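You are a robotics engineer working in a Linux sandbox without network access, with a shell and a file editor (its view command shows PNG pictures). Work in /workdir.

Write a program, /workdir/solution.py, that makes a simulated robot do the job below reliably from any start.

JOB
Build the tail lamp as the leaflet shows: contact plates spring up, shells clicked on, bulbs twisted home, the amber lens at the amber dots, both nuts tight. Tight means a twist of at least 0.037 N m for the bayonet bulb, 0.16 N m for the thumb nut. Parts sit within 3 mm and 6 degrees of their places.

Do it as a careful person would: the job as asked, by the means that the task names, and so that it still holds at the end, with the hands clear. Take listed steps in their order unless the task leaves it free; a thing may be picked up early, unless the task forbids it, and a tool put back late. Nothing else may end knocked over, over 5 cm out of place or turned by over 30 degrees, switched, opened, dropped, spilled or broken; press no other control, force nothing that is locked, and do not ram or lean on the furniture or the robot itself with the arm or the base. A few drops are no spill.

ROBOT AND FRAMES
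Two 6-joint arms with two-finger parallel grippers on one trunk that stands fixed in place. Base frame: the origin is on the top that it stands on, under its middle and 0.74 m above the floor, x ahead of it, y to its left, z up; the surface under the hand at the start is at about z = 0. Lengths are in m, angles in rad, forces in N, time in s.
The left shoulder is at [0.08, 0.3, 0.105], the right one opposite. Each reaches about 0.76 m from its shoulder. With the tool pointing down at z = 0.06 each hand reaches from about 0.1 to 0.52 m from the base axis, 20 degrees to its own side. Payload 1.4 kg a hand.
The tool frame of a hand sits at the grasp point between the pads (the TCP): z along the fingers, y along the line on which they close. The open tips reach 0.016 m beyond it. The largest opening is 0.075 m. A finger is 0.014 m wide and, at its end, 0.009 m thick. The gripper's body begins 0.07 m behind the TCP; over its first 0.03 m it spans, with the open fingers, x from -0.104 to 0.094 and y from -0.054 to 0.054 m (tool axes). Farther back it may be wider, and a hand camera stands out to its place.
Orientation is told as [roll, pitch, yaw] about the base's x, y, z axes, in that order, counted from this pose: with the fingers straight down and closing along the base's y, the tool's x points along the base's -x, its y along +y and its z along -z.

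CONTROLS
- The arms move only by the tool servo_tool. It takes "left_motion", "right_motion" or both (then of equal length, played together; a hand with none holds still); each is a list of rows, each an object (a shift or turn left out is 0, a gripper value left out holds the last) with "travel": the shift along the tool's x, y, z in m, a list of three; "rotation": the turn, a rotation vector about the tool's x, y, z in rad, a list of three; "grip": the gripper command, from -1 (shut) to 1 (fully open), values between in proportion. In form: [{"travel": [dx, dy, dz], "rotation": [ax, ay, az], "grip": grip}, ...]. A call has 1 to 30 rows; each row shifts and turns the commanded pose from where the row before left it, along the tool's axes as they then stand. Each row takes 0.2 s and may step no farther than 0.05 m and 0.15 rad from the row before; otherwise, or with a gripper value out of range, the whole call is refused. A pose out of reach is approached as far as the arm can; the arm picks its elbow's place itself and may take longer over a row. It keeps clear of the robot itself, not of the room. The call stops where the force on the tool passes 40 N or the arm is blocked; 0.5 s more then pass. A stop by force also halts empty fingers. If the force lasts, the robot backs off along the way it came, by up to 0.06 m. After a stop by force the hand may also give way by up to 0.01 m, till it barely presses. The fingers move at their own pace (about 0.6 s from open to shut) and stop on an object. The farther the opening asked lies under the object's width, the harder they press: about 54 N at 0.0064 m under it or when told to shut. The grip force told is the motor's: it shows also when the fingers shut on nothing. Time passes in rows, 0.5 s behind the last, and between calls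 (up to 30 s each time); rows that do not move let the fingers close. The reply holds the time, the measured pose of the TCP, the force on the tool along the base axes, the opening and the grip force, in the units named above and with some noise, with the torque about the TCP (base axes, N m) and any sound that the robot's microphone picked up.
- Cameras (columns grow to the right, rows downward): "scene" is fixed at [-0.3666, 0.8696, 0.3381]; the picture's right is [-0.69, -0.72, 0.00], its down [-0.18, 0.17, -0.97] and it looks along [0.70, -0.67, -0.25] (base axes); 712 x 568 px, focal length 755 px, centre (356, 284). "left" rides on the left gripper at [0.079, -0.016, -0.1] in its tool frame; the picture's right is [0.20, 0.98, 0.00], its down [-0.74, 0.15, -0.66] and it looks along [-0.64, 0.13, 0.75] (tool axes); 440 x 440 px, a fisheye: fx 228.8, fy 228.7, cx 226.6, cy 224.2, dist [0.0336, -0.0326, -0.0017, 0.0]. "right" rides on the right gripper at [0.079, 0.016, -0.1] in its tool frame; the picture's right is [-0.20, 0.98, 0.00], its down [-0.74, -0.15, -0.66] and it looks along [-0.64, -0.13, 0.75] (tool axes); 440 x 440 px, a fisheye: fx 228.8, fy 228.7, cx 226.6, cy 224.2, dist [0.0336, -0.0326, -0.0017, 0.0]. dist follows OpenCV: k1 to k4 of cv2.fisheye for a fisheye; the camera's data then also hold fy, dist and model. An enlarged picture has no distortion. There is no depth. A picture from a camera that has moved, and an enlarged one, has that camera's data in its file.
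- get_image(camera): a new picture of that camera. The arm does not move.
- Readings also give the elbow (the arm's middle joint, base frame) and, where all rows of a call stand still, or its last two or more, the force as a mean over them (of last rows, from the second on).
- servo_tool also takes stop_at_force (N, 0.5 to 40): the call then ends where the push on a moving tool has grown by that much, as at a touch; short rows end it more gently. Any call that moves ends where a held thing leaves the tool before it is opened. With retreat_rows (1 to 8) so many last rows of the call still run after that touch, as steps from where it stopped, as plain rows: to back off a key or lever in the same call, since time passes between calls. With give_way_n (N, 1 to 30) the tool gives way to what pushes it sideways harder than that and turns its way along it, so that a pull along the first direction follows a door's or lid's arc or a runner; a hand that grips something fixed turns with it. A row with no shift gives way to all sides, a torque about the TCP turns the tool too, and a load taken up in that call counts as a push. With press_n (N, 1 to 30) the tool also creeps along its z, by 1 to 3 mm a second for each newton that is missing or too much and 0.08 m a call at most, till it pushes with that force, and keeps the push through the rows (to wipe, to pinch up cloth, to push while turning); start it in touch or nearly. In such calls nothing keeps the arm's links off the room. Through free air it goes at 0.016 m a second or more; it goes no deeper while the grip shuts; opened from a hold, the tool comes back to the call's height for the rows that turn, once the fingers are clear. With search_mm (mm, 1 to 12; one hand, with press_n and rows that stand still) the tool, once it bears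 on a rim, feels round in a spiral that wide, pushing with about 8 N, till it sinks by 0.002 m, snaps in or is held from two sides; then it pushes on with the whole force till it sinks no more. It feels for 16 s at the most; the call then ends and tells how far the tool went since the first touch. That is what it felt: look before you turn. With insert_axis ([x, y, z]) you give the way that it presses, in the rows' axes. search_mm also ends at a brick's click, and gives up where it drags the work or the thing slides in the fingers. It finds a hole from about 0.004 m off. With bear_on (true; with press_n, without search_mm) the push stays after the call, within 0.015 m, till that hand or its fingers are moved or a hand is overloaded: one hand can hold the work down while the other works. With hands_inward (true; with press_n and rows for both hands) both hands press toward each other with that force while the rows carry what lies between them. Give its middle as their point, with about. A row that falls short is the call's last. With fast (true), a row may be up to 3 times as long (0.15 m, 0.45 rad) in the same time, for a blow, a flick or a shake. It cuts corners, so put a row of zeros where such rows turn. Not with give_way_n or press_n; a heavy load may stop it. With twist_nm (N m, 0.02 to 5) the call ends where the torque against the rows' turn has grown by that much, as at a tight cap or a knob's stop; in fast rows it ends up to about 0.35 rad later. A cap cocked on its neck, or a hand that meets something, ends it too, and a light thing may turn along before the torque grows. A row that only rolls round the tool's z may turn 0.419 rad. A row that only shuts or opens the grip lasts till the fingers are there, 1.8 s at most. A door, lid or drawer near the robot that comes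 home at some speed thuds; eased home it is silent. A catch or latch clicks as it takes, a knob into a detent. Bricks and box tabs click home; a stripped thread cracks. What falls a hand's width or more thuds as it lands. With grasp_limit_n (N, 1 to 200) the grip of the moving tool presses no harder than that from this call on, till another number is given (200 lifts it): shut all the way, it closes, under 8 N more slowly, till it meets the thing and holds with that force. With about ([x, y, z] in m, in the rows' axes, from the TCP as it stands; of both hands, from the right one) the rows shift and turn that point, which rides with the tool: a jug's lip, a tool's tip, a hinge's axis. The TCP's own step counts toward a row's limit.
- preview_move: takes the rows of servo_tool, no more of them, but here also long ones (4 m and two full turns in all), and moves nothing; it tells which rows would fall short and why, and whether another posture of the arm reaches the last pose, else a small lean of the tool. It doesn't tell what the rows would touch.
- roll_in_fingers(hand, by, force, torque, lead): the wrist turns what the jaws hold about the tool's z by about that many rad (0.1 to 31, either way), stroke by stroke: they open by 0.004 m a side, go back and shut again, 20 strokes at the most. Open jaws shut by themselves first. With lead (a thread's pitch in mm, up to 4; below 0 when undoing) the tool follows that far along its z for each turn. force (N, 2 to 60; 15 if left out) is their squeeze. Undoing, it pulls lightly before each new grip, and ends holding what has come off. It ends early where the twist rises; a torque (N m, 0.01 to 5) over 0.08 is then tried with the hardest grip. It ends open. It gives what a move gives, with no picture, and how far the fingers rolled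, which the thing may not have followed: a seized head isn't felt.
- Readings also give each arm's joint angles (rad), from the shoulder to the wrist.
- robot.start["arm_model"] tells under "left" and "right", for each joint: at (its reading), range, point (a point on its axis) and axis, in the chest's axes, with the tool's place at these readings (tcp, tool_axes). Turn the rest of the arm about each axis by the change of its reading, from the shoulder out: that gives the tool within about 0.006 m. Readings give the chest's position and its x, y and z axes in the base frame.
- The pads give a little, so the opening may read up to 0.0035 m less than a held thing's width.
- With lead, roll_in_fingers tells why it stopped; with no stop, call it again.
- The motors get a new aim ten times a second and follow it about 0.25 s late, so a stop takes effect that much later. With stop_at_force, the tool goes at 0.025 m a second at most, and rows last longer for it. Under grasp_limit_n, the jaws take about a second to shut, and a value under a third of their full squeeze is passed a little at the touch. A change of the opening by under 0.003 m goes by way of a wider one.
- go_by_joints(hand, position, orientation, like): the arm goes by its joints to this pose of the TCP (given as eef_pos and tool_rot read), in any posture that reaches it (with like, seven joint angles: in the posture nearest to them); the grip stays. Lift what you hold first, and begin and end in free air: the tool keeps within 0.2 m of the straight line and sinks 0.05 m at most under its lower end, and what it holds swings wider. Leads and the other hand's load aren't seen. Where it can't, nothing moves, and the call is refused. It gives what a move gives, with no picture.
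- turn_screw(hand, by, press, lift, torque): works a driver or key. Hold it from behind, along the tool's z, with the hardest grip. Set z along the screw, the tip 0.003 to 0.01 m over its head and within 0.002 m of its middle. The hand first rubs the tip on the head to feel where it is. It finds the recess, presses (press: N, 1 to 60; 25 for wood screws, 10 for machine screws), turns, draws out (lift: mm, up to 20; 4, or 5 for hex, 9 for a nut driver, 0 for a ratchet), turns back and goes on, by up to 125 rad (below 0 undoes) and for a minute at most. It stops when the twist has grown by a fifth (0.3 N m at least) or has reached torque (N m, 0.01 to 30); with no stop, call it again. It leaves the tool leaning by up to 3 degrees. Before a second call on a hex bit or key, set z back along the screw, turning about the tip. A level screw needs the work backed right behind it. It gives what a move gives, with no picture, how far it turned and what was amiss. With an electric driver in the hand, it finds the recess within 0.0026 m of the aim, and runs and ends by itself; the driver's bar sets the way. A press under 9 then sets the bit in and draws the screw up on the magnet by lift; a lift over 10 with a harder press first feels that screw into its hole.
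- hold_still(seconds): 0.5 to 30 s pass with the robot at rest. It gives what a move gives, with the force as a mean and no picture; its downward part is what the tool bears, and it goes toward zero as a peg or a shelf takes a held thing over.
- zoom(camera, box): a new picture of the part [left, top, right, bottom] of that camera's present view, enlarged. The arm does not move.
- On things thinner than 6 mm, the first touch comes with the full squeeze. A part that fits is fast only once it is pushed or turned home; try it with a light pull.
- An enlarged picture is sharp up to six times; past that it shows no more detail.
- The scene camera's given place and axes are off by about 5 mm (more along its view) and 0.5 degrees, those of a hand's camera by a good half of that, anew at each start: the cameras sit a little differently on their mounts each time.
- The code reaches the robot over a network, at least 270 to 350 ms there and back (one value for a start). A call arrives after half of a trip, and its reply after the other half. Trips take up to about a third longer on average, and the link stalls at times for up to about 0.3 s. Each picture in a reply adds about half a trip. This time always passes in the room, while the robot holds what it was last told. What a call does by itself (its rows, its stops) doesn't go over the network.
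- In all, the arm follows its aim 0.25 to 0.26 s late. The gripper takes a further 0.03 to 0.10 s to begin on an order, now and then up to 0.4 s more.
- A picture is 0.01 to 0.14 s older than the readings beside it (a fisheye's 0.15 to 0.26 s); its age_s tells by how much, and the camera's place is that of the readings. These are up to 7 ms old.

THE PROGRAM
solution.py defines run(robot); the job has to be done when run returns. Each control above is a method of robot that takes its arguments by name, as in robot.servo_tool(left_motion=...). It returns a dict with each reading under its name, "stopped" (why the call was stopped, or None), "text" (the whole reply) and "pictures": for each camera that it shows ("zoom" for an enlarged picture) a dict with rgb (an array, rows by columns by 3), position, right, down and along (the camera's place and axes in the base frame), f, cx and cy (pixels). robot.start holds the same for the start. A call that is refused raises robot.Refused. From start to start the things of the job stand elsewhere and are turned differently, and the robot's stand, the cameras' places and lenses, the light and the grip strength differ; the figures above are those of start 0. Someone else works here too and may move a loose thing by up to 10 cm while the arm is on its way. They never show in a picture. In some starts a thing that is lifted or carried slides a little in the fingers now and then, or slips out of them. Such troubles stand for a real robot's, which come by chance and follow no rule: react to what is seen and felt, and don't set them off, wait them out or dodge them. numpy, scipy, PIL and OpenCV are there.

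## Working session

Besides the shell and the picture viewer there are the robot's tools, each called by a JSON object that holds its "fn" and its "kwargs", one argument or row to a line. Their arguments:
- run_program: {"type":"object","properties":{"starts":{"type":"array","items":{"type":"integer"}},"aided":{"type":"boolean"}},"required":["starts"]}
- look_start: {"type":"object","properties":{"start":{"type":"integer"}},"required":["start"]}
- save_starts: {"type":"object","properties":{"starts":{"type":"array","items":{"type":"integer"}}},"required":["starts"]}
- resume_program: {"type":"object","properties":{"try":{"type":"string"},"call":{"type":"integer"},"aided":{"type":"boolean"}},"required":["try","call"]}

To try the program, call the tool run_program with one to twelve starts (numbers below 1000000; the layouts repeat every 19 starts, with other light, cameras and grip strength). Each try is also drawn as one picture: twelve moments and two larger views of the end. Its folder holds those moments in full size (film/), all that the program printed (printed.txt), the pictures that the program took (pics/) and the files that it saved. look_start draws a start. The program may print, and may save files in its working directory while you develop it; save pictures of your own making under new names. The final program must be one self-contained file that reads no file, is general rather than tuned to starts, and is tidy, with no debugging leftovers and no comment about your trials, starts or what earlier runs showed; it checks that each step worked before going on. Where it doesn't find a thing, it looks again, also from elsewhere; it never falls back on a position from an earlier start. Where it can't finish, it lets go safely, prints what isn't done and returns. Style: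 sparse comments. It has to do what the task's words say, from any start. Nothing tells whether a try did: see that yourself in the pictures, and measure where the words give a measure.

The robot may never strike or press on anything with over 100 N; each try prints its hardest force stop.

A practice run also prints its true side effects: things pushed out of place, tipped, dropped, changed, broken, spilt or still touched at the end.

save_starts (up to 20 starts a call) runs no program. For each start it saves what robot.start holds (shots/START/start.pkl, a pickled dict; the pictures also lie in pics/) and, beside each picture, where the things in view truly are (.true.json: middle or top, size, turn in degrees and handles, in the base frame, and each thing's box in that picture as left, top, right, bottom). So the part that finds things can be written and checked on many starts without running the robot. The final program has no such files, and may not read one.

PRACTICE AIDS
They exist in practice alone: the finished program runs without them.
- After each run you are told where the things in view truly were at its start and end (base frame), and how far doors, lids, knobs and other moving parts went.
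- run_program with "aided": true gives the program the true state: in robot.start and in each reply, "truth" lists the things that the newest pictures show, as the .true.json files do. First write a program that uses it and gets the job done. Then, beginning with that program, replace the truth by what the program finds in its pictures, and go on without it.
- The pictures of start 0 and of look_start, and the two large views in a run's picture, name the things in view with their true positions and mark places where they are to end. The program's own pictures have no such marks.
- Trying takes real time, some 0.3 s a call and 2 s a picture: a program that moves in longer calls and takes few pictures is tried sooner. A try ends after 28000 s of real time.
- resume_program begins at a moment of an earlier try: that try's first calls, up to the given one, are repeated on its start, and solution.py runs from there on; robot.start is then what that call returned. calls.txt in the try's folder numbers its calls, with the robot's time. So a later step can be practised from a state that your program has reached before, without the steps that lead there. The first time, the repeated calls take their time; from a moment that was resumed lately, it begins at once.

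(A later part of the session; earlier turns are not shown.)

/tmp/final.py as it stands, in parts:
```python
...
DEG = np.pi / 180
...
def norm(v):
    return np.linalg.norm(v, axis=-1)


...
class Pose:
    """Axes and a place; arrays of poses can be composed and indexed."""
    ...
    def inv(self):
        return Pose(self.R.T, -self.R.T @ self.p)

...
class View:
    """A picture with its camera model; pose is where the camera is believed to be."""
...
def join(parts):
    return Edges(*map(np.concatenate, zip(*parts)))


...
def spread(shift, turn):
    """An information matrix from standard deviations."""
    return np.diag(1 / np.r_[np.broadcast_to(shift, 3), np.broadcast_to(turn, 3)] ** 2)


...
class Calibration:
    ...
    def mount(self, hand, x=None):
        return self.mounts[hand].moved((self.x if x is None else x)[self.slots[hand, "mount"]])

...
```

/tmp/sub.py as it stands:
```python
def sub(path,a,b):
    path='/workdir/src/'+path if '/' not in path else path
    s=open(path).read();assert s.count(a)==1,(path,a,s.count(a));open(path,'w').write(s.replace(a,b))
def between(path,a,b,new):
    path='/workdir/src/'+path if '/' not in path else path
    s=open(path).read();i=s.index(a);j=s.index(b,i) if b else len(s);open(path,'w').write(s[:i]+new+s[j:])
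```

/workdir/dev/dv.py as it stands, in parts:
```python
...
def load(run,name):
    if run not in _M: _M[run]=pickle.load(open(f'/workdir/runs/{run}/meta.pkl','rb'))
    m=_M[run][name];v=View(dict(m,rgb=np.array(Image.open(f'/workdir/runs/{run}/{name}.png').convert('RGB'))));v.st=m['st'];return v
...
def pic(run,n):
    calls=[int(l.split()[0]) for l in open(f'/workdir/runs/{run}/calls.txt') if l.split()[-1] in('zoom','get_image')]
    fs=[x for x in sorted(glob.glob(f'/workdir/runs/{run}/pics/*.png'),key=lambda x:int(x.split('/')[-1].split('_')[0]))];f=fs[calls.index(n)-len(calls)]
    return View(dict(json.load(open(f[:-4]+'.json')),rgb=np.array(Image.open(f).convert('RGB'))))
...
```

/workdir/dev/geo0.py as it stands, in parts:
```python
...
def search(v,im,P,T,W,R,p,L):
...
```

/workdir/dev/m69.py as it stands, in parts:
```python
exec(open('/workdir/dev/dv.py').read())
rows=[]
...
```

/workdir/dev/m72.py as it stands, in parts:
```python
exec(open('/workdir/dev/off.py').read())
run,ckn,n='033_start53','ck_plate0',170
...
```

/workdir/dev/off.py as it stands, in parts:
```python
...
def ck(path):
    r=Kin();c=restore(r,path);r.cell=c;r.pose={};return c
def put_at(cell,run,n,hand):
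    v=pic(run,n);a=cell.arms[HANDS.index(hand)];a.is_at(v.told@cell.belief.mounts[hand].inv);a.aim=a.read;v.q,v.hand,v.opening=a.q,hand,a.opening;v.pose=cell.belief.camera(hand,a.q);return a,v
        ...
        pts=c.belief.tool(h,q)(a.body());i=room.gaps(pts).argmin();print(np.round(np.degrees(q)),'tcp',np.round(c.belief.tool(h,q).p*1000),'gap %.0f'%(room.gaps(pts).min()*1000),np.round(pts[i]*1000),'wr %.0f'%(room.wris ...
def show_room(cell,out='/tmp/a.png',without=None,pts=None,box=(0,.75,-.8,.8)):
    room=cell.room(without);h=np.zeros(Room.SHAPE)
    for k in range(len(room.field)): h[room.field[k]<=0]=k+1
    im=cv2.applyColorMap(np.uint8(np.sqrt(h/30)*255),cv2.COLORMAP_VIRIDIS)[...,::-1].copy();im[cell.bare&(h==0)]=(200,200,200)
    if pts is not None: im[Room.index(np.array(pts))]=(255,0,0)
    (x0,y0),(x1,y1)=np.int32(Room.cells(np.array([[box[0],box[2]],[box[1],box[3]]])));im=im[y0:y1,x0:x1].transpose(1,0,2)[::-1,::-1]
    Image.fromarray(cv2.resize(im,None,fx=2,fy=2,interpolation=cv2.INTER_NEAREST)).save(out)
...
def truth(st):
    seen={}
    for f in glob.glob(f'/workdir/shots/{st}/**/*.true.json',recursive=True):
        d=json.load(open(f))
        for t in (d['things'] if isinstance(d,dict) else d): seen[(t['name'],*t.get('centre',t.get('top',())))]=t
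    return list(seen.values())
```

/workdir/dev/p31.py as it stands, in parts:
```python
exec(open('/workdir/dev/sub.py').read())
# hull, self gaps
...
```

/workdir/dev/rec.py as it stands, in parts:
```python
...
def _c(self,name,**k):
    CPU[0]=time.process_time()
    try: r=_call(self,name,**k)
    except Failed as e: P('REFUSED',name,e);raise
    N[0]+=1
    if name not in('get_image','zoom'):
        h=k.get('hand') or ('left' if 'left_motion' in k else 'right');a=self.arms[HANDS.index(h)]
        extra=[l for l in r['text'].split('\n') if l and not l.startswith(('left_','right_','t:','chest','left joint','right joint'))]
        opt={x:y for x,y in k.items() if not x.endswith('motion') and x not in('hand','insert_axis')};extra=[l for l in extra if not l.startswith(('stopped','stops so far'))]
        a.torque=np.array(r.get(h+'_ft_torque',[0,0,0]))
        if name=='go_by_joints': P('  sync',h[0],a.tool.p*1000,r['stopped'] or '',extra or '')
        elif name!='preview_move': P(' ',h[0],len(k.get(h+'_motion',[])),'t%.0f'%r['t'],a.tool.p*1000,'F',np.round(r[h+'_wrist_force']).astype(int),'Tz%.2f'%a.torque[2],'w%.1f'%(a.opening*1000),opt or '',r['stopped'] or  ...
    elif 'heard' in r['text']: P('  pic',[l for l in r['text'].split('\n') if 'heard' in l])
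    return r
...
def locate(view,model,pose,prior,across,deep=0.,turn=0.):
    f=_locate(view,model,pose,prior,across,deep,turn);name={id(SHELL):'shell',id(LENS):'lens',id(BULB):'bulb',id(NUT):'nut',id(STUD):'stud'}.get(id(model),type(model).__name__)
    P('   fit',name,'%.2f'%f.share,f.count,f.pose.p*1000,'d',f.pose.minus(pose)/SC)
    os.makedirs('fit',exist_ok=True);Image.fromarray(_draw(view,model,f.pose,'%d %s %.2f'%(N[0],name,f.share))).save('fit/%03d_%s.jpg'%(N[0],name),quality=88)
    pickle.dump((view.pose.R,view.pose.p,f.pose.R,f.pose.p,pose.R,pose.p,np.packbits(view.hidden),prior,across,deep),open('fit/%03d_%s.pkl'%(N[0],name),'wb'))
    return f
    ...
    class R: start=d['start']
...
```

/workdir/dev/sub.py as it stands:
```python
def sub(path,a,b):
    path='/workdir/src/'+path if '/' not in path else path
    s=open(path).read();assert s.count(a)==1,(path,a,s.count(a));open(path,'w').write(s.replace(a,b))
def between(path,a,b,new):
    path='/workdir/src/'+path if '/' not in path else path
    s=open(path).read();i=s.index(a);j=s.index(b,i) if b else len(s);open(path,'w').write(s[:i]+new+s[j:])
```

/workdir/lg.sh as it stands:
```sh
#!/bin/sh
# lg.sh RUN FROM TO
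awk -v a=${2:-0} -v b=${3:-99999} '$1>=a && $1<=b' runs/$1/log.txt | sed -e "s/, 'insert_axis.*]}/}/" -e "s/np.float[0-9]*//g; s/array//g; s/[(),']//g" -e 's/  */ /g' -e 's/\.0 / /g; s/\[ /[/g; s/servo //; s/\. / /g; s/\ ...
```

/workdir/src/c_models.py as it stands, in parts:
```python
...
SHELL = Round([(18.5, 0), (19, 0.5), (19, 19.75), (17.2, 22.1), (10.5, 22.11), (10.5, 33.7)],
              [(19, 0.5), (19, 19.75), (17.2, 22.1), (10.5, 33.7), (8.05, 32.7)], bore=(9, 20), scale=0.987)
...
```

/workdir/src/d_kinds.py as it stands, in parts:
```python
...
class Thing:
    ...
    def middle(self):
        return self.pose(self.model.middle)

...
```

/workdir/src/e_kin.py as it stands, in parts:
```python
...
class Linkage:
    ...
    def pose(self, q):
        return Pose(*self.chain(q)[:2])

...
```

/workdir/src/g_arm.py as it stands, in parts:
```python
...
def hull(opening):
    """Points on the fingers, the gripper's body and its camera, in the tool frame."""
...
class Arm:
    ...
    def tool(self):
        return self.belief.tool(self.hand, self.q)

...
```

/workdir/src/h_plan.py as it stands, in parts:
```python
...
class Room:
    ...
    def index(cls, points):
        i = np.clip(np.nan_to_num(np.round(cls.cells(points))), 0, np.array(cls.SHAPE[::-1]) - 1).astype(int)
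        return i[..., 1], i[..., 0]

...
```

```bash
cd /workdir && sed -i "s/extra=\[l for l in extra if not l.startswith(('stopped','stops so far'))\]/extra=[l for l in extra if not l.startswith(('stopped','stops so far','head pan'))]/" dev/rec.py && cat > dev/m73.py <<'E'
exec(open('/workdir/dev/off.py').read())
c=ck('033_start47/ck_survey.pkl')
for t in truth(9):
    if 'centre' in t and norm(np.array(t['centre'][:2])-[.21,.21])<.16: print(t['name'],t['centre'],t.get('yaw'),t.get('tilt'))
for t in c.things:
    if norm(t.middle[:2]-[.21,.21])<.16: print(t.kind.name,t.middle*1000,t.votes,t.sure)
a,v=put_at(c,'033_start47',70,'left');print(a.tool.p,a.tool.R)
pts=a.tool(hull(.022));show_room(c,'/tmp/a.png',pts=pts[pts[:,2]<.06],box=(0,.45,0,.45))
ims=[cv2.resize(np.array(Image.open('/tmp/a.png')),(440,440),interpolation=0)]+[cv2.resize(np.uint8(pic('033_start47',n).rgb),(440,440)) for n in(65,80)]
Image.fromarray(np.hstack(ims)).save('/tmp/a.png')
E
python3 dev/m73.py
```

```text
bulb contact plate [0.129, 0.181, 0.012] 23.0 28
bulb contact plate [0.21, 0.212, 0.007] 45.0 0
socket shell [0.273, 0.196, 0.017] -151.0 0
socket shell [0.237, 0.083, 0.017] 104.0 0
socket shell [281.88 194.01  16.85] 0.90909094 False
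socket shell [245.18  80.76  16.85] 0.9 FalseTraceback (most recent call last):
  File "/workdir/dev/m73.py", line 7, in <module>
    a,v=put_at(c,'033_start47',70,'left');print(a.tool.p,a.tool.R)
        ~~~~~~^^^^^^^^^^^^^^^^^^^^^^^^^^^
  File "<string>", line 20, in put_at
  File "<string>", line 48, in pic
FileNotFoundError: [Errno 2] No such file or directory: '/workdir/runs/033_start47/calls.txt'
```

View /tmp/a.png

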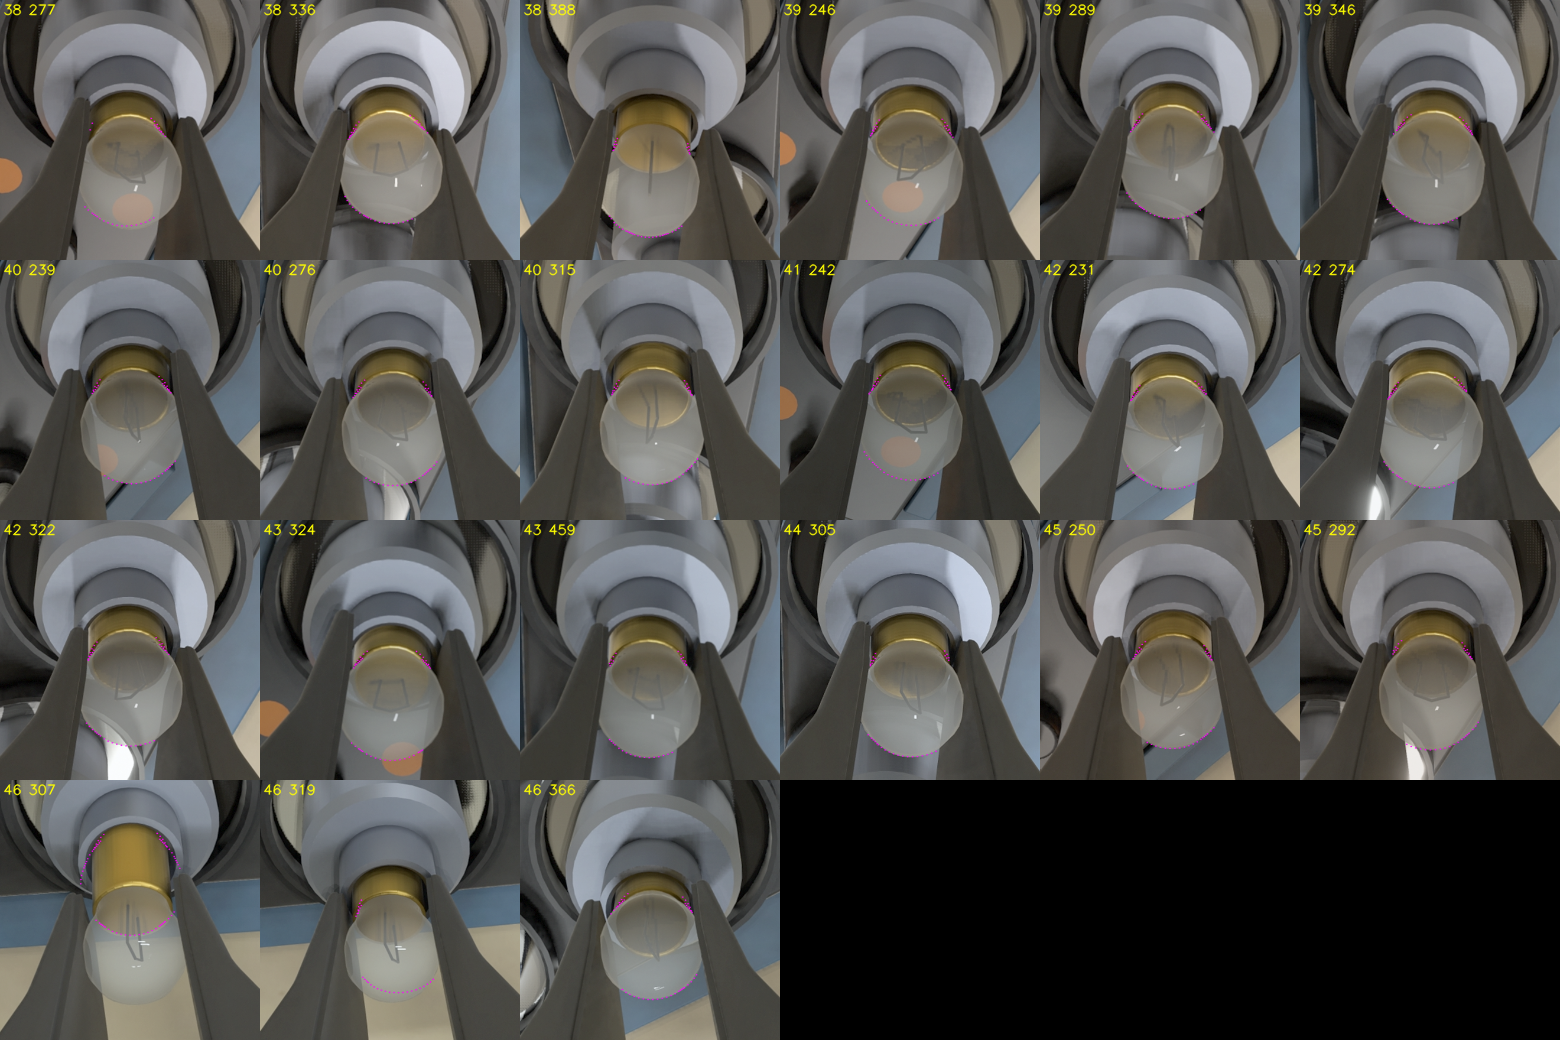

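```bash
cd /workdir && python3 - <<'E'
exec(open('dev/sub.py').read())
sub('dev/dv.py',"""    calls=[int(l.split()[0]) for l in open(f'/workdir/runs/{run}/calls.txt') if l.split()[-1] in('zoom','get_image')]
""","""    if not os.path.exists(f'/workdir/runs/{run}/calls.txt'):
        L=[l.split() for l in open(f'/workdir/runs/{run}/log.txt') if l.split() and l.split()[0].isdigit()];mv={int(l[0]) for l in L if len(l)>1 and l[1] in('l','r','sync')};calls=[i for i in range(1,9999) if i not in mv]
        fs=[x for x in sorted(glob.glob(f'/workdir/runs/{run}/pics/*.png'),key=lambda x:int(x.split('/')[-1].split('_')[0])) if not x.split('/')[-1].startswith('000')];f=fs[calls.index(n)]
        return View(dict(json.load(open(f[:-4]+'.json')),rgb=np.array(Image.open(f).convert('RGB'))))
    calls=[int(l.split()[0]) for l in open(f'/workdir/runs/{run}/calls.txt') if l.split()[-1] in('zoom','get_image')]
""")
E
head -5 dev/dv.py; ls runs/033_start47/pics | head -8 | tr '\n' ' '; sed -i '1s/^/import os\n/' dev/dv.py; rm /tmp/a.png; python3 dev/m73.py
```

```text
import sys,pickle,glob,json
from PIL import Image
for _f in sorted(glob.glob('/workdir/src/[a-y]_*.py')): exec(compile(open(_f).read(),_f,'exec'))
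np.set_printoptions(linewidth=200,suppress=True,precision=2)
def rpy(r): return Rotation.from_euler('xyz',r).as_matrix()@TOOL_DOWN
000_left.json 000_left.png 000_right.json 000_right.png 000_scene.json 000_scene.png 003_left.json 003_left.png bulb contact plate [0.129, 0.181, 0.012] 23.0 28
bulb contact plate [0.21, 0.212, 0.007] 45.0 0
socket shell [0.273, 0.196, 0.017] -151.0 0
socket shell [0.237, 0.083, 0.017] 104.0 0
socket shell [281.88 194.01  16.85] 0.90909094 False
socket shell [245.18  80.76  16.85] 0.9 False
[0.22 0.21 0.04] [[-0.65  0.72 -0.24]
 [ 0.68  0.69  0.24]
 [ 0.34 -0.01 -0.94]]
```

View /tmp/a.png

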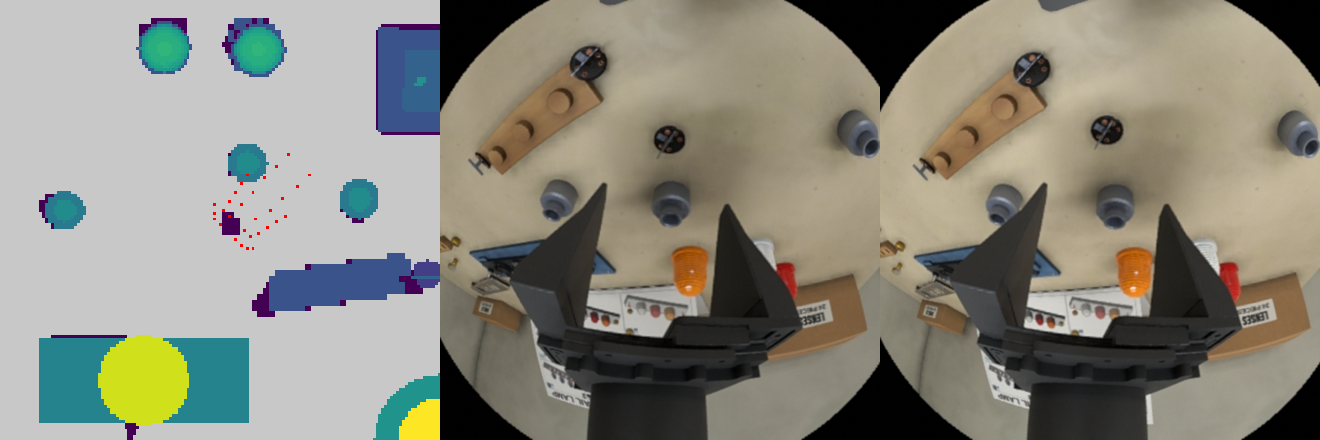

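```bash
cd /workdir && python3 - <<'E'
exec(open('/workdir/dev/off.py').read())
ims=[cv2.resize(np.uint8(255*(pic('033_start47',n).rgb/255)**.6),(400,400)) for n in(68,70,75)]
Image.fromarray(np.hstack(ims)).save('/tmp/a.png')
E
cat src/d_kinds.py
```

```text
# ---------------------------------------------------------------- the kinds of part and how each is held

# pose: the tool in the part's frame; spins: how many turns about the part's axis give the same grasp.
Grasp = namedtuple("Grasp", "pose width spins cost")


def grasp(contact, lean, depth, width, spins=24, turn=0, cost=0.0):
    """Closes along the part's y turned by turn, leaning about that line, the contact depth beyond the TCP."""
    R = rot(EZ * turn * DEG) @ rot(-EY * lean * DEG) @ TOOL_DOWN
    pose = Pose(R, (np.array(contact) - R[:, 2] * depth) * MM)
    return Grasp(pose, width * MM, spins, cost + min(abs(lean) / 30, 1.3) ** 2)


def side_grasps(high, low, depth, width, turns=(0, 180)):
    """Grasps all round a toppled part: at height high from its top's side, at low from its foot's."""
    leans = [*range(35, 61, 3), *range(65, 116, 10), *range(120, 146, 3), 160, 180]
    return [grasp((0, 0, high if a < 90 else low), k * a, depth, width, 1, turn)
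            for a in leans for k in (-1, 1) for turn in turns]


LEANS = (0, 10, -10, 20, -20, 30, -30, 37, -37, 43)

# places: y along the lamp (mm); shade: its colour; squeeze: N; lying: its tilt (degrees) when it lies on its side.
Kind = namedtuple("Kind", "name model places shade grasps side_grasps squeeze lying fitting twist")
# Heights of its foot: where to look on the way down, at the rim it must pass, where it comes to bear,
# the most that counts as in, and when home; push: N.
Fitting = namedtuple("Fitting", "halts rim bears inside rest push")
# least and most: how far it may take to turn home; torque: what counts as tight; pitch: m a turn;
# aside: how far the fingers' broad backs have to point away from the lenses.
Twist = namedtuple("Twist", "least most torque pitch aside")


def fitting(halts, heights, push):
    return Fitting(np.array(halts) * MM, *np.array(heights) * MM, push)


CONTACT = Kind("contact plate", PLATE, SOCKETS, "dark",
               [grasp((-3, 0, 12.5 + abs(a) / 14), a, 9, 0.7, 1, turn) for a in (*LEANS, -43, -51) for turn in (90, 270)]
               + [grasp((-3, 0, 12.5), a, 10, 28.6, 1, turn, 3.0) for a in LEANS[:7] for turn in (0, 180)],
               side_grasps(1.8, 1.8, 11.5, 26.5, (0, 90, 180, 270)), 200, None, fitting([36], (22.5, 20, 21, 20), 4), None)
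SOCKET = Kind("socket shell", SHELL, SOCKETS, "slate", [grasp((0, 0, 15 + abs(a) / 15), a, 9, 38) for a in LEANS],
              side_grasps(15, 8, 9, 38), 200, 90, fitting([48], (34.5, 16, 19, 16), 10), None)
LIGHT = Kind("bulb", BULB, SOCKETS, "brass", [grasp((0, 0, 27), a, 9, 19) for a in LEANS], side_grasps(27, 27, 11.5, 19),
             16, 85.5, fitting([63], (50, 36.5, 39.5, 34.5), 4), Twist(70 * DEG, 330 * DEG, 0.07, 8 * MM, 0))
AMBER, RED, WHITE = (Kind(name + " lens", LENS, (y,), name, [grasp((0, 0, 25 + abs(a) / 10), a, 4, 45.5) for a in LEANS],
                          side_grasps(25, 25, 6, 45.5), 25, 97, fitting([80], (39, 16, 18, 16), 4), None)
                     for name, y in zip(("amber", "red", "white"), SOCKETS))
FRAME = Kind("bezel", BEZEL, (0,), "grey",
             [grasp((0, y, 2.5), a, 10 - abs(a) / 15, 58, 2, 90, cost) for a in LEANS
              for y, cost in ((33, 0), (-33, 0), (0, 2), (66, 3), (-66, 3))],
             [], 200, None, fitting([88, 70], (53, 23, 27, 23), 2), None)
THUMB = Kind("thumb nut", NUT, STUDS, "brass", [grasp((0, 0, 10.5 + abs(a) / 15), a, 10, 23.6) for a in LEANS],
             side_grasps(12, 7, 11.5, 23.6), 35, 90, fitting([56], (37.5, 34, 35.3, 28), 4),
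             Twist(1900 * DEG, 3200 * DEG, 0.18, 1 * MM, 71 * DEG))
KINDS = (CONTACT, SOCKET, LIGHT, AMBER, RED, WHITE, FRAME, THUMB)


def resting(model, R):
    """The model turned by R, on the table with its middle over the origin."""
    return Pose(R, -flat(R @ model.middle) - EZ * (np.vstack(model.solids()) @ R[2]).min())


class Thing:
    """A part on the table or in the lamp. It is sure once it has been recognised from close by."""

    def __init__(self, kind, pose, votes=0.0):
        self.kind, self.pose, self.votes = kind, pose, votes
        self.seat, self.sure, self.turned, self.tried, self.setbacks = None, False, 0.0, [], 0

    @property
    def model(self):
        return self.kind.model

    @property
    def middle(self):
        return self.pose(self.model.middle)

    @property
    def points(self):
        return self.pose(np.vstack(self.model.solids()))

    @property
    def top(self):
        return self.points[:, 2].max()

    @property
    def upright(self):
        return angle(self.pose.z, EZ) < 45 * DEG

    def partly_in(self, seat):
        """Whether it is so far into a seat that lifting it would take something else along."""
        clings = self.kind is FRAME or self.kind.twist is not None
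        return (clings and norm(flat(self.pose.p - seat.p)) < 6 * MM and angle(self.pose.z, EZ) < 12 * DEG
                and self.points[:, 2].min() < (self.kind.fitting.rim + self.kind.fitting.inside) / 2)
```

View /tmp/a.png

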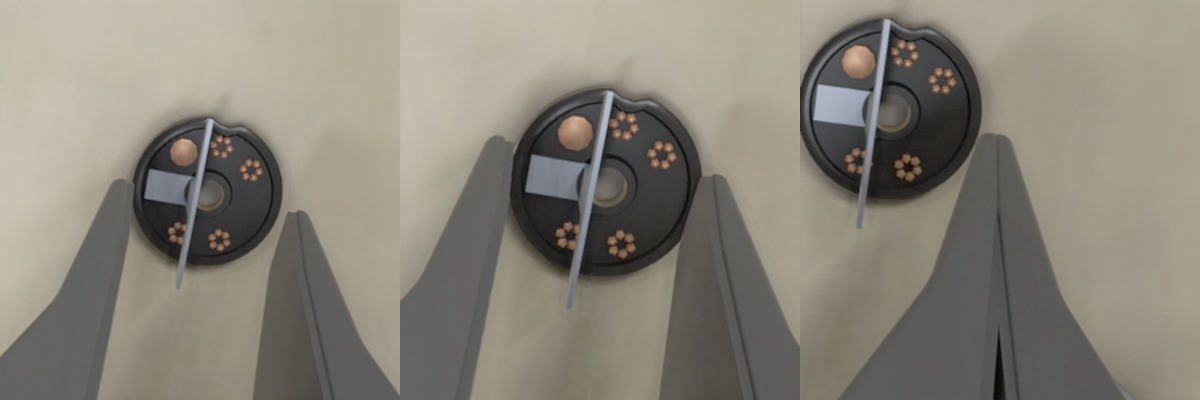

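```bash
cd /workdir && cat > dev/m73.py <<'E'
exec(open('/workdir/dev/off.py').read())
c=ck('033_start47/ck_plate-66.pkl');run='033_start47'
for n in(65,80):
    a,v=put_at(c,run,n,'left')
    f=locate(v,SHELL,Pose(p=[.278,.194,0]),np.linalg.inv(spread(.02,1*DEG)),.03,0.);print(n,f.share,f.count,f.pose.p*1000)
    print(' cam',v.pose.p*1000)
for n in(68,70,75):
    d=pickle.load(open(sorted(glob.glob(f'/workdir/runs/{run}/fit/0{n}_*.pkl'))[0],'rb'));cam=Pose(d[0],d[1]);tool=cam@c.belief.mount('left').inv
    print(n,tool.p*1000,tool.R.round(2).tolist(),'plate',d[3]*1000,'shell top in tool',tool.inv(np.array([.2819,.194,.0337]))*1000)
E
python3 dev/m73.py; grep -n "class Fingers" -A32 src/c_models.py
```

```text
65 0.7649572649572649 179 [283.63 192.31   0.44]
 cam [129.63 244.44 169.25]
80 0.7094017094017094 166 [283.88 192.69   0.8 ]
 cam [126.36 243.95 170.78]
68 [219.17 204.02  46.64] [[-0.65, 0.72, -0.23], [0.68, 0.69, 0.25], [0.34, 0.0, -0.94]] plate [217.97 209.69   2.03] shell top in tool [-51.94  38.51  -4.71]
70 [217.41 205.51  37.4 ] [[-0.65, 0.72, -0.24], [0.68, 0.69, 0.25], [0.35, -0.0, -0.94]] plate [217.37 209.76   1.65] shell top in tool [-50.84  38.71 -14.91]
75 [227.11 211.71  50.89] [[-0.65, 0.74, -0.19], [0.68, 0.67, 0.29], [0.34, 0.06, -0.94]] plate [219.98 223.01  27.02] shell top in tool [-53.48  27.39   0.62]
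183:class Fingers(Model):
184-    """The gripper in its tool frame, at an opening."""
185-    radius, middle = 40 * MM, np.zeros(3)
186-
187-    def __init__(self, opening):
188-        self.half = opening / MM / 2 + min(1.04, opening / MM)
189-
190-    def edges(self, eye):
191-        parts = []
192-        for k in (-1, 1):
193-            def at(x, y, z):
194-                return x + 0.2, k * (y + self.half), z + 2.5
195-            parts += [line(at(6.16, 1.43, 14), at(6.73, 6.53, -15.2), 14, k * EY, DARKER),
196-                      line(at(6.73, 6.53, -15.2), at(6.96, 11.9, -28.3), 14, k * EY, DARKER),
197-                      line(at(3.9, 0.8, 16), at(3.9, 1.8, 16), 6, EZ, DARKER),
198-                      line(at(-4.9, -0.85, 15), at(-38.8, -0.06, -30), 22, -k * EY, DARKER)]
199-        return join(parts)
200-
201-    def solids(self):
202-        levels = [(18.5, -4, 2.2), (-12.5, -27, 6.8), (-27, -39, 12.5), (-48, -64, 26), (-62, -92, 42)]
203-        parts = [block((-95, y, -100), (9, y + 40, -62)) for y in range(-80, 80, 40)]
204-        for k in (-1, 1):
205-            cuts = [np.array([(front, -0.7, z), (back, -0.7, z), (back, 1, z), (front, thick, z), (0, thick, z)])
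206-                    for (z, back, thick), front in zip(levels, (5, 7, 7.2, 8, 8))]
207-            parts += [(np.vstack(pair) + EY * self.half) * [MM, k * MM, MM] for pair in zip(cuts, cuts[1:])]
208-        return parts
209-
210-
211-SHELL = Round([(18.5, 0), (19, 0.5), (19, 19.75), (17.2, 22.1), (10.5, 22.11), (10.5, 33.7)],
212-              [(19, 0.5), (19, 19.75), (17.2, 22.1), (10.5, 33.7), (8.05, 32.7)], bore=(9, 20), scale=0.987)
213-LENS = Round([(26, 0), (26, 6.9), (23.07, 6.91), (22.58, 34), (21.27, 40), (19.95, 45), (17.2, 50), (14.5, 54),
214-              (10.2, 57.5), (5.7, 60), (0, 61.2)], [(26, 0), (26, 6.9)], scale=1.005)
215-BULB = Round([(6.3, 0), (7.5, 0.8), (7.5, 17.8), (7.2, 18.3)]
```

```bash
cd /workdir && W=150 ./lg.sh 033_start40 425 503 | grep -v "fit Lamp\|sync" | grep -v "fit Bezel 0.[0-2]" | cut -c1-130 | awk '!(/fit/ && $1==last){print} {last=(/fit/?$1:"")}' | sed 's/ 0 66 16 0.*//; s/ 1 66 16 0.*//'
```

```text
425 r 28 t1026 [374.9 -361.4 46.5] F [-3 4 15] Tz0.04 w44.9 {press_n: 4} 
427 >> pressed white_lens -66 r est [1.3 -2.8 15.5] tilt 1 true 1 0 16 158 0
428 >> entered white_lens -66 r est [1.3 -2.8 15.5] tilt 1 true 1 0 16 158 0
429 r 1 t1029 [374.9 -361.4 47.4] F [1 1 3] Tz-0.02 w58.9 
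430 r 10 t1032 [376.4 -361.4 106.2] F [-1 0 -4] Tz0.01 w58.9 
432 fit lens 0.66 69 [374.6 -359.7 15.4] d [0.4 -0.4 -0 0.2 0.3 -0 ]
432 >> sits True [0.5 -0.5 -0.6 -0.9 -0.2 -0.2]
433 >> LEFT white_lens -66 r est [2.6 -1.3 73 ] tilt 1 true 1 0 16 158 0
433 == checkpoint lens-66 cpu 238
433 ## examine bezel [495.9 -633.3 19.4] 1.00
434 r 14 t1039 [458.8 -625.1 93.2] F [-1 0 2] Tz0.01 w74.7 
435 fit Bezel 0.88 235 [500.1 -629.9 16 ] d [4.3 3.5 -0.9 0.2 -0 0.3]
435 ## take bezel [500.1 -629.9 18.5] tilt 0 right cost 5.7 lean 30 final 0
436 r 30 t1057 [495.6 -656.5 73.8] F [-1 0 2] Tz-0.03 w74.7 
437 r 3 t1059 [498 -658 56.2] F [1 1 2] Tz-0.07 w74.7 
438 fit Bezel 0.89 184 [500.3 -631.4 19.3] d [0.2 -1.5 3.3 -0.4 -0.3 0.3]
439 r 5 t1062 [497 -660.1 36.8] F [6 -2 2] Tz-0.01 w74.7 
440 fit Bezel 0.90 171 [498.9 -633.4 19.9] d [-1.4 -2 0.6 0 -0.1 -0.2]
441 r 4 t1064 [497 -662.1 31.5] F [0 0 3] Tz-0.03 w74.7 
442 r 3 t1066 [496.2 -661.4 26.3] F [-7 4 0] Tz-0.01 w74.7 
443 r 1 t1067 [495.9 -662.5 26.3] F [7 -2 4] Tz-0.07 w57.1 {grasp_limit_n: 200} 
444 r 6 t1070 [495.1 -661.8 43.5] F [1 0 -4] Tz-0.02 w57.1 
445 fit Bezel 0.90 134 [498.9 -633 36.7] d [-0.2 -0.3 2.4 -0.2 -0.3 -0 ]
446 r 30 t1085 [312.9 -290.4 118.5] F [4 -4 1] Tz0.01 w57.1 
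447 r 5 t1087 [281.9 -266.5 105.2] F [3 -3 0] Tz0.09 w57.1 
448 fit Bezel 0.94 139 [284.3 -295.4 99.9] d [-0.1 -0 0.6 -0.2 0.1 0 ]
448 >> look bezel 0 r est [-88.5 -0.6 99.9] tilt 1 true 0 67 16 0 1 0 16 0 1 -66 16 0
449 r 10 t1092 [373.1 -264.9 90.3] F [-6 1 -1] Tz0.06 w57.1 
450 r 7 t1094 [370.6 -264.7 76.6] F [-1 0 2] Tz0.01 w57.1 
451 fit Bezel 0.95 140 [372 -293.1 70.1] d [-0.2 0.1 -0.2 0 -0.1 -0.1]
451 >> look bezel 0 r est [-0.9 0.1 70.1] tilt 0 true -1 0 67 90 1 0 67 16 0 0 0 16 0 1 -66 16 0
452 r 5 t1099 [372.2 -264.7 66.1] F [-1 0 1] Tz0.02 w57.1 
453 fit Bezel 0.93 138 [373.2 -292.5 58.8] d [0 -0 -0.4 0.2 0.1 0 ]
453 >> look bezel 0 r est [0.3 0.7 58.8] tilt 0 true 0 0 56 90 1 0 67 16 0 0 0 16 0 1 -66 16 0
454 r 5 t1103 [372.6 -264.2 62.8] F [-1 0 1] Tz0.04 w57.1 
454 settled [0.3 0.3 0.2 0.1 -0 0 ] lead [0.1 0.8 1.4 0.5 0.3 -0.2]
455 r 16 t1107 [372.3 -264.9 59.7] F [-4 1 -2] Tz0.03 w57.1 {press_n: 2} 
457 fit Bezel 0.93 138 [373.4 -292.6 52.6] d [0.1 -0 -0.2 0.1 0 0.1]
457 >> look bezel 0 r est [0.5 0.5 52.6] tilt 0 true 0 1 49 90 1 0 67 16 0 0 0 16 0 0 -66 16 0
458 r 3 t1112 [372.2 -264.7 59.9] F [0 -1 -2] Tz-0.01 w57.1 
459 r 16 t1116 [371.9 -263.7 59.4] F [-4 2 2] Tz0.03 w57.1 {press_n: 2} 
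461 fit Bezel 0.93 138 [372.9 -291.6 52.6] d [-0 0 0.1 -0 0 -0 ]
461 >> look bezel 0 r est [0 1.5 52.6] tilt 0 true 0 1 49 90 1
462 r 3 t1120 [372.6 -264.9 59.9] F [-4 2 0] Tz-0.06 w57.1 
463 r 16 t1124 [371.9 -264.4 61.1] F [-4 1 -1] Tz-0.02 w57.1 {press_n: 2} 
465 fit Bezel 0.95 141 [373.5 -292.4 53.6] d [0 -0 -0.3 0.1 -0 0 ]
465 >> look bezel 0 r est [0.5 0.7 53.6] tilt 1 true 0 0 49 91 2
466 >> STUCK bezel 0 r est [0.5 0.7 53.6] tilt 1 true 0 0 49 91 2
467 r 5 t1130 [372.3 -264.2 67.8] F [2 -2 -3] Tz0.05 w57.1 
468 fit Bezel 0.95 142 [373 -291.8 60.1] d [-0.2 0.1 -0.5 0.2 0.1 -0.1]
468 >> look bezel 0 r est [0.1 1.3 60.1] tilt 1 true 0 0 57 90 1
469 r 5 t1134 [371.1 -263.8 62.6] F [-5 1 0] Tz0.01 w57.1 
470 r 6 t1136 [372.6 -264.6 64 ] F [0 -1 2] Tz-0.03 w57.1 
470 settled [0.2 -0.2 0.9 0.1 0.1 -0.2] lead [0.5 0.7 0.8 0.1 -0.1 -0 ]
471 r 16 t1140 [372.2 -264.3 57.9] F [-1 0 5] Tz0.03 w57.1 {press_n: 2} 
473 fit Bezel 0.87 131 [373.3 -292.1 51 ] d [0.2 -0.1 -0 0.1 0 0.2]
473 >> look bezel 0 r est [0.3 1 51 ] tilt 0 true 0 0 50 90 1
474 r 3 t1145 [372.5 -264.3 58.5] F [-2 0 -2] Tz-0.08 w57.1 
475 r 16 t1149 [372.3 -264.2 58.7] F [-2 0 -2] Tz-0.07 w57.1 {press_n: 2} 
477 fit Bezel 0.85 127 [373.2 -292.1 51.4] d [0 -0 0.1 -0.1 -0 0 ]
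477 >> look bezel 0 r est [0.2 0.9 51.4] tilt 0 true 0 0 50 90 1
478 r 3 t1154 [372.7 -263.7 58.7] F [-3 1 -3] Tz-0.07 w57.1 
479 r 16 t1158 [372 -264 59.7] F [-5 1 -1] Tz0.05 w57.1 {press_n: 2} 
481 fit Bezel 0.94 140 [373.6 -292 52.8] d [-0.1 0 0.4 -0.2 -0 -0 ]
481 >> look bezel 0 r est [0.5 1.1 52.8] tilt 1 true 0 0 50 91 1
482 r 3 t1163 [372.2 -263.8 59.9] F [3 -2 0] Tz-0.05 w57.1 
483 r 16 t1167 [371.6 -265.3 57.5] F [6 -2 8] Tz0.13 w57.1 {press_n: 2} 
485 fit Bezel 0.95 141 [373.1 -292.6 51.4] d [-0.1 0 0.3 -0.1 0 -0 ]
485 >> look bezel 0 r est [0.1 0.4 51.4] tilt 1 true 0 0 50 91 1
486 >> STUCK bezel 0 r est [0.1 0.4 51.4] tilt 1 true 0 0 50 91 1
487 r 6 t1173 [372.3 -264.7 66.4] F [-3 2 -2] Tz0.04 w57.1 
488 fit Bezel 0.95 141 [373 -292.5 59.2] d [-0.1 0 -0.4 0.2 0.1 -0.1]
488 >> look bezel 0 r est [-0 0.6 59.2] tilt 0 true 0 0 58 90 1
489 r 5 t1177 [372.3 -263.8 63.2] F [0 -1 -1] Tz0.00 w57.1 
489 settled [-0.2 0.5 0.4 -0 0.3 0.3] lead [0.6 0.6 1 0.2 -0.1 -0.2]
490 r 16 t1181 [372.8 -263.6 57.6] F [1 -1 6] Tz0.03 w57.1 {press_n: 2} 
492 fit Bezel 0.87 129 [374.1 -292.2 51.1] d [0.2 -0.1 -0.1 0.1 -0 0.1]
492 >> look bezel 0 r est [1 0.9 51.1] tilt 0 true 1 0 50 90 1
493 r 3 t1186 [372.1 -264.4 58.4] F [6 -2 0] Tz0.07 w57.1 
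494 r 16 t1190 [371.6 -264.3 59.9] F [-4 1 0] Tz0.01 w57.1 {press_n: 2} 
496 fit Bezel 0.95 141 [372.9 -292.2 52.9] d [-0.1 0 0.1 -0 -0 -0 ]
496 >> look bezel 0 r est [-0.2 0.8 52.9] tilt 1 true 0 -1 51 91 1
497 r 3 t1194 [371.7 -264.3 60.1] F [-2 1 -3] Tz-0.01 w57.1 
498 r 16 t1199 [373.1 -264.2 57.5] F [5 -2 9] Tz0.16 w57.1 {press_n: 2} 
500 fit Bezel 0.89 133 [374.6 -292.1 51 ] d [0.1 0 -0.1 0.1 -0 0 ]
500 >> look bezel 0 r est [1.5 0.9 51 ] tilt 1 true 1 0 49 90 2
501 >> STUCK bezel 0 r est [1.5 0.9 51 ] tilt 1 true 1 0 49 90 2
502 r 6 t1204 [373.5 -264.7 68.6] F [0 0 -1] Tz-0.04 w57.1 
503 fit Bezel 0.93 138 [374.4 -292 61.1] d [-0.1 0 -0.3 0.2 0.1 -0.1]
503 >> look bezel 0 r est [1.3 1 61.1] tilt 0 true 1 1 60 90 1
```

```bash
cd /workdir && python3 - <<'E'
import glob,re
for f in sorted(glob.glob('runs/02[89]*/log.txt')+glob.glob('runs/033*/log.txt')):
    L=open(f).read().split('\n');out=[];pressed=False
    for l in L:
        if '## take bezel' in l: out.append('|take '+re.search(r'(left|right) cost \S+ lean \d+',l).group(0).replace('cost ','')[0:]+'|')
        if "'press_n': 2}" in l: pressed=True
        m=re.search(r'>> look bezel.*est \[(.*?)\] tilt (\d+) true (\S+) (\S+) (\S+) (\S+) (\S+)',l)
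        if m and pressed: out.append('%s/%s'%(m.group(5),m.group(7)));pressed=False
        if 'STUCK bezel' in l: out.append('STUCK')
    if out: print(f[5:16],' '.join(out)[:260])
E
grep -n "class Bezel" -A24 src/c_models.py
```

```text
028_start0/ |take right 1.9 lean 30| 31/1 32/1 31/1 30/1 29/1 29/1 28/2 28/2 27/2 27/2 STUCK 46/1 31/1 32/2 31/1 30/2 29/2 29/2 28/2 27/2 26/3 STUCK 31/1 30/1 31/1 31/1 31/1 30/1 30/2 30/2 29/2 28/2 STUCK |take right 1.9 lean 30| 30/1 29/1 28/1 28/1 27/1 26/2 26/2 25/2 25
028_start1/ |take right 2.5 lean 30| 54/0 53/1 53/1 54/0 54/0 55/0 53/1 53/1 54/1 53/1 STUCK 54/1 50/1 52/1 53/1 51/1 52/1 51/1 51/2 52/1 54/0 STUCK 53/1 53/1 54/0 53/1 53/1 54/0 54/0 53/0 54/0 54/0 STUCK |take right 3.2 lean 30| 48/2 26/1 27/1 26/2 26/2 26/2 25/2 24/2 25
028_start11 |take right 1.7 lean 20| 49/1 34/2 23/2 28/0 25/1 25/1 24/1 23/1 25/1 24/1 STUCK 46/2 28/2 23/2 24/1 25/1 24/1 24/1 25/1 25/1 24/1 STUCK 36/0 29/0 28/0 28/0 27/1 25/1 26/1 25/1 24/1 24/1 STUCK |take right 1.8 lean 20| 40/4 23/3 23/1 24/1 23/1 24/1 23/1 23/1 24
028_start13 |take right 1.7 lean 20| 37/0 25/1 25/1 24/0 25/1 24/1 24/1 54/0 44/1 24/1 40/1 25/0
028_start15 |take right 1.8 lean 30| 45/3 35/5 23/4 25/3 26/3 27/2 27/2 27/2 27/2 27/2 STUCK 31/1 30/1 30/1 29/1 29/1 28/2 28/2 27/2 27/2 26/3 STUCK 31/1 31/1 29/1 29/2 28/2 26/3 26/3 25/3 25/3 24/3 STUCK |take right 1.8 lean 30| 29/0 28/1 27/1 27/1 26/1 26/1 26/1 26/1 26
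028_start16 |take left 7.1 lean 43| 51/1 37/5 STUCK 50/1 28/5 STUCK 49/1 33/2 23/1 33/0 24/0 33/1 24/0
028_start17 |take right 1.8 lean 30| 55/0 31/0 31/1 31/0 31/1 31/0 30/1 30/1 29/1 28/1 STUCK 32/0 31/1 30/1 30/1 30/1 29/1 28/1 29/1 28/2 27/2 STUCK 37/1 31/1 31/0 30/1 31/1 30/1 30/1 30/1 29/1 29/1 STUCK |take right 1.8 lean 30| 23/0 23/1 23/1
028_start2/ |take right 4.9 lean 20| 27/1 29/1 29/1 27/1 26/2 24/3 23/3 23/3 23/3 25/2 STUCK 28/1 28/1 28/1 27/1 26/2 27/1 25/2 25/2 26/2 24/2 STUCK 30/1 29/1 27/1 27/2 27/1 24/2 25/2 26/2 24/3 24/3 STUCK |take right 4.6 lean 20| 26/1 25/1 25/1 25/1
028_start5/ |take right 1.8 lean 30| 29/1 30/1 29/1 28/1 28/1 27/1 27/1 27/1 27/1 26/1 STUCK 30/1 31/1 30/1 30/1 29/1 29/2 29/2 28/2 28/2 27/2 STUCK 28/1 28/1 28/1 28/1 29/1 29/1 29/1 28/1 28/1 28/1 STUCK |take right 2.4 lean 30| 23/1 23/2 23/1 29/1 29/1 29/2 29/2 29/2 28
028_start7/ |take right 1.5 lean 10| 41/1 29/1 24/1 53/1 52/1 52/1 51/1 49/2 50/2 41/2 34/0 25/1 53/1 51/1 50/1 50/1 48/2 48/2 48/2 46/3 45/3 45/3 STUCK 54/1 52/1 51/1 49/2 49/2 48/2 48/2 46/3 46/3 46/3 STUCK 54/0 52/1 48/2 43/3 39/5 30/4 23/2 23/1 25/0 23/1 STUCK |take r
028_start8/ |take right 1.1 lean 10| 44/3 22/8 STUCK 40/4 22/8 STUCK 52/1 25/1 23/2 27/0 27/0 27/0 25/1 26/1 26/1 25/1 STUCK |take right 1.0 lean 10| 38/4 23/2 23/2 26/1 24/2 24/2 26/1 25/1 26/2 26/1 STUCK 36/2 35/1 27/1 26/1 26/1 26/1 25/1 26/1 26/2 25/2 STUCK 39/0 27/0 
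028_start9/ |take right 0.8 lean 10| 33/0 26/1 26/0 26/1 26/1 27/1 27/1 27/1 27/1 27/1 STUCK 35/0 27/0 27/0 27/0 27/0 27/0 27/0 27/1 27/0 27/1 STUCK 38/0 27/1 27/0 26/1 27/0 26/1 26/1 27/1 26/1 25/1 STUCK |take right 1.5 lean 10| 34/0 24/1 24/1
029_start38 |take right 1.3 lean 20| 39/1 36/1 22/2 22/2
029_start39 |take right 1.7 lean 30| 51/1 35/5 22/8 23/3 23/3 23/3 23/3 23/3 23/3 23/3 |take left 0.7 lean 0| 23/2
029_start40 |take right 5.0 lean 37| 42/1 30/1 24/1
029_start41 |take right 1.2 lean 20| 40/1 29/1 25/1
029_start42 |take left 1.8 lean 20| 49/1 42/1 35/2 26/2 23/2
029_start44 |take left 1.4 lean 20| 46/1 39/1 31/1 23/1
029_start45 |take right 1.0 lean 10| 53/0 46/2 37/5 27/5 23/5 23/4 23/1 23/0
029_start46 |take right 1.0 lean 10| 43/0 31/0 23/0
029_start49 |take right 1.5 lean 20| 49/1 41/1 34/1 27/1
033_start39 |take right 1.8 lean 30| 27/1 23/1
033_start40 |take right 5.7 lean 30| 49/1 49/1 49/2 STUCK 50/1 50/1 50/1 50/1 STUCK 50/1 51/1 49/2 STUCK
033_start50 |take right 1.5 lean 10| 54/0 40/3 30/3 23/3 23/3 23/0 23/0
033_start51 |take right 1.2 lean 20| 48/1 40/1 33/0 25/0
033_start52 |take right 0.9 lean 0| 41/0 30/0 23/0
033_start55 |take right 1.5 lean 20| 48/2 50/1 51/1 STUCK 48/2 51/2 35/2
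033_start56 |take right 0.9 lean 0| 43/1 33/1 23/1
171:class Bezel(Model):
172-    radius, height, middle = 100 * MM, 5 * MM, EZ * 2.5 * MM
173-
174-    def edges(self, eye):
175-        parts = [rectangle(eye, (28.8, 137.9), 5, 0.2, (70, 16))]
176-        parts += [circle((0, y, 5), 23.6, 36) for y in SOCKETS] + [circle((0, y, 5), 4.15, 12) for y in STUDS]
177-        return join(parts)
178-
179-    def solids(self):
180-        return [block((-29, y, 0), (29, y + 46, 5)) for y in range(-138, 138, 46)]
181-
182-
183-class Fingers(Model):
184-    """The gripper in its tool frame, at an opening."""
185-    radius, middle = 40 * MM, np.zeros(3)
186-
187-    def __init__(self, opening):
188-        self.half = opening / MM / 2 + min(1.04, opening / MM)
189-
190-    def edges(self, eye):
191-        parts = []
192-        for k in (-1, 1):
193-            def at(x, y, z):
194-                return x + 0.2, k * (y + self.half), z + 2.5
195-            parts += [line(at(6.16, 1.43, 14), at(6.73, 6.53, -15.2), 14, k * EY, DARKER),
```

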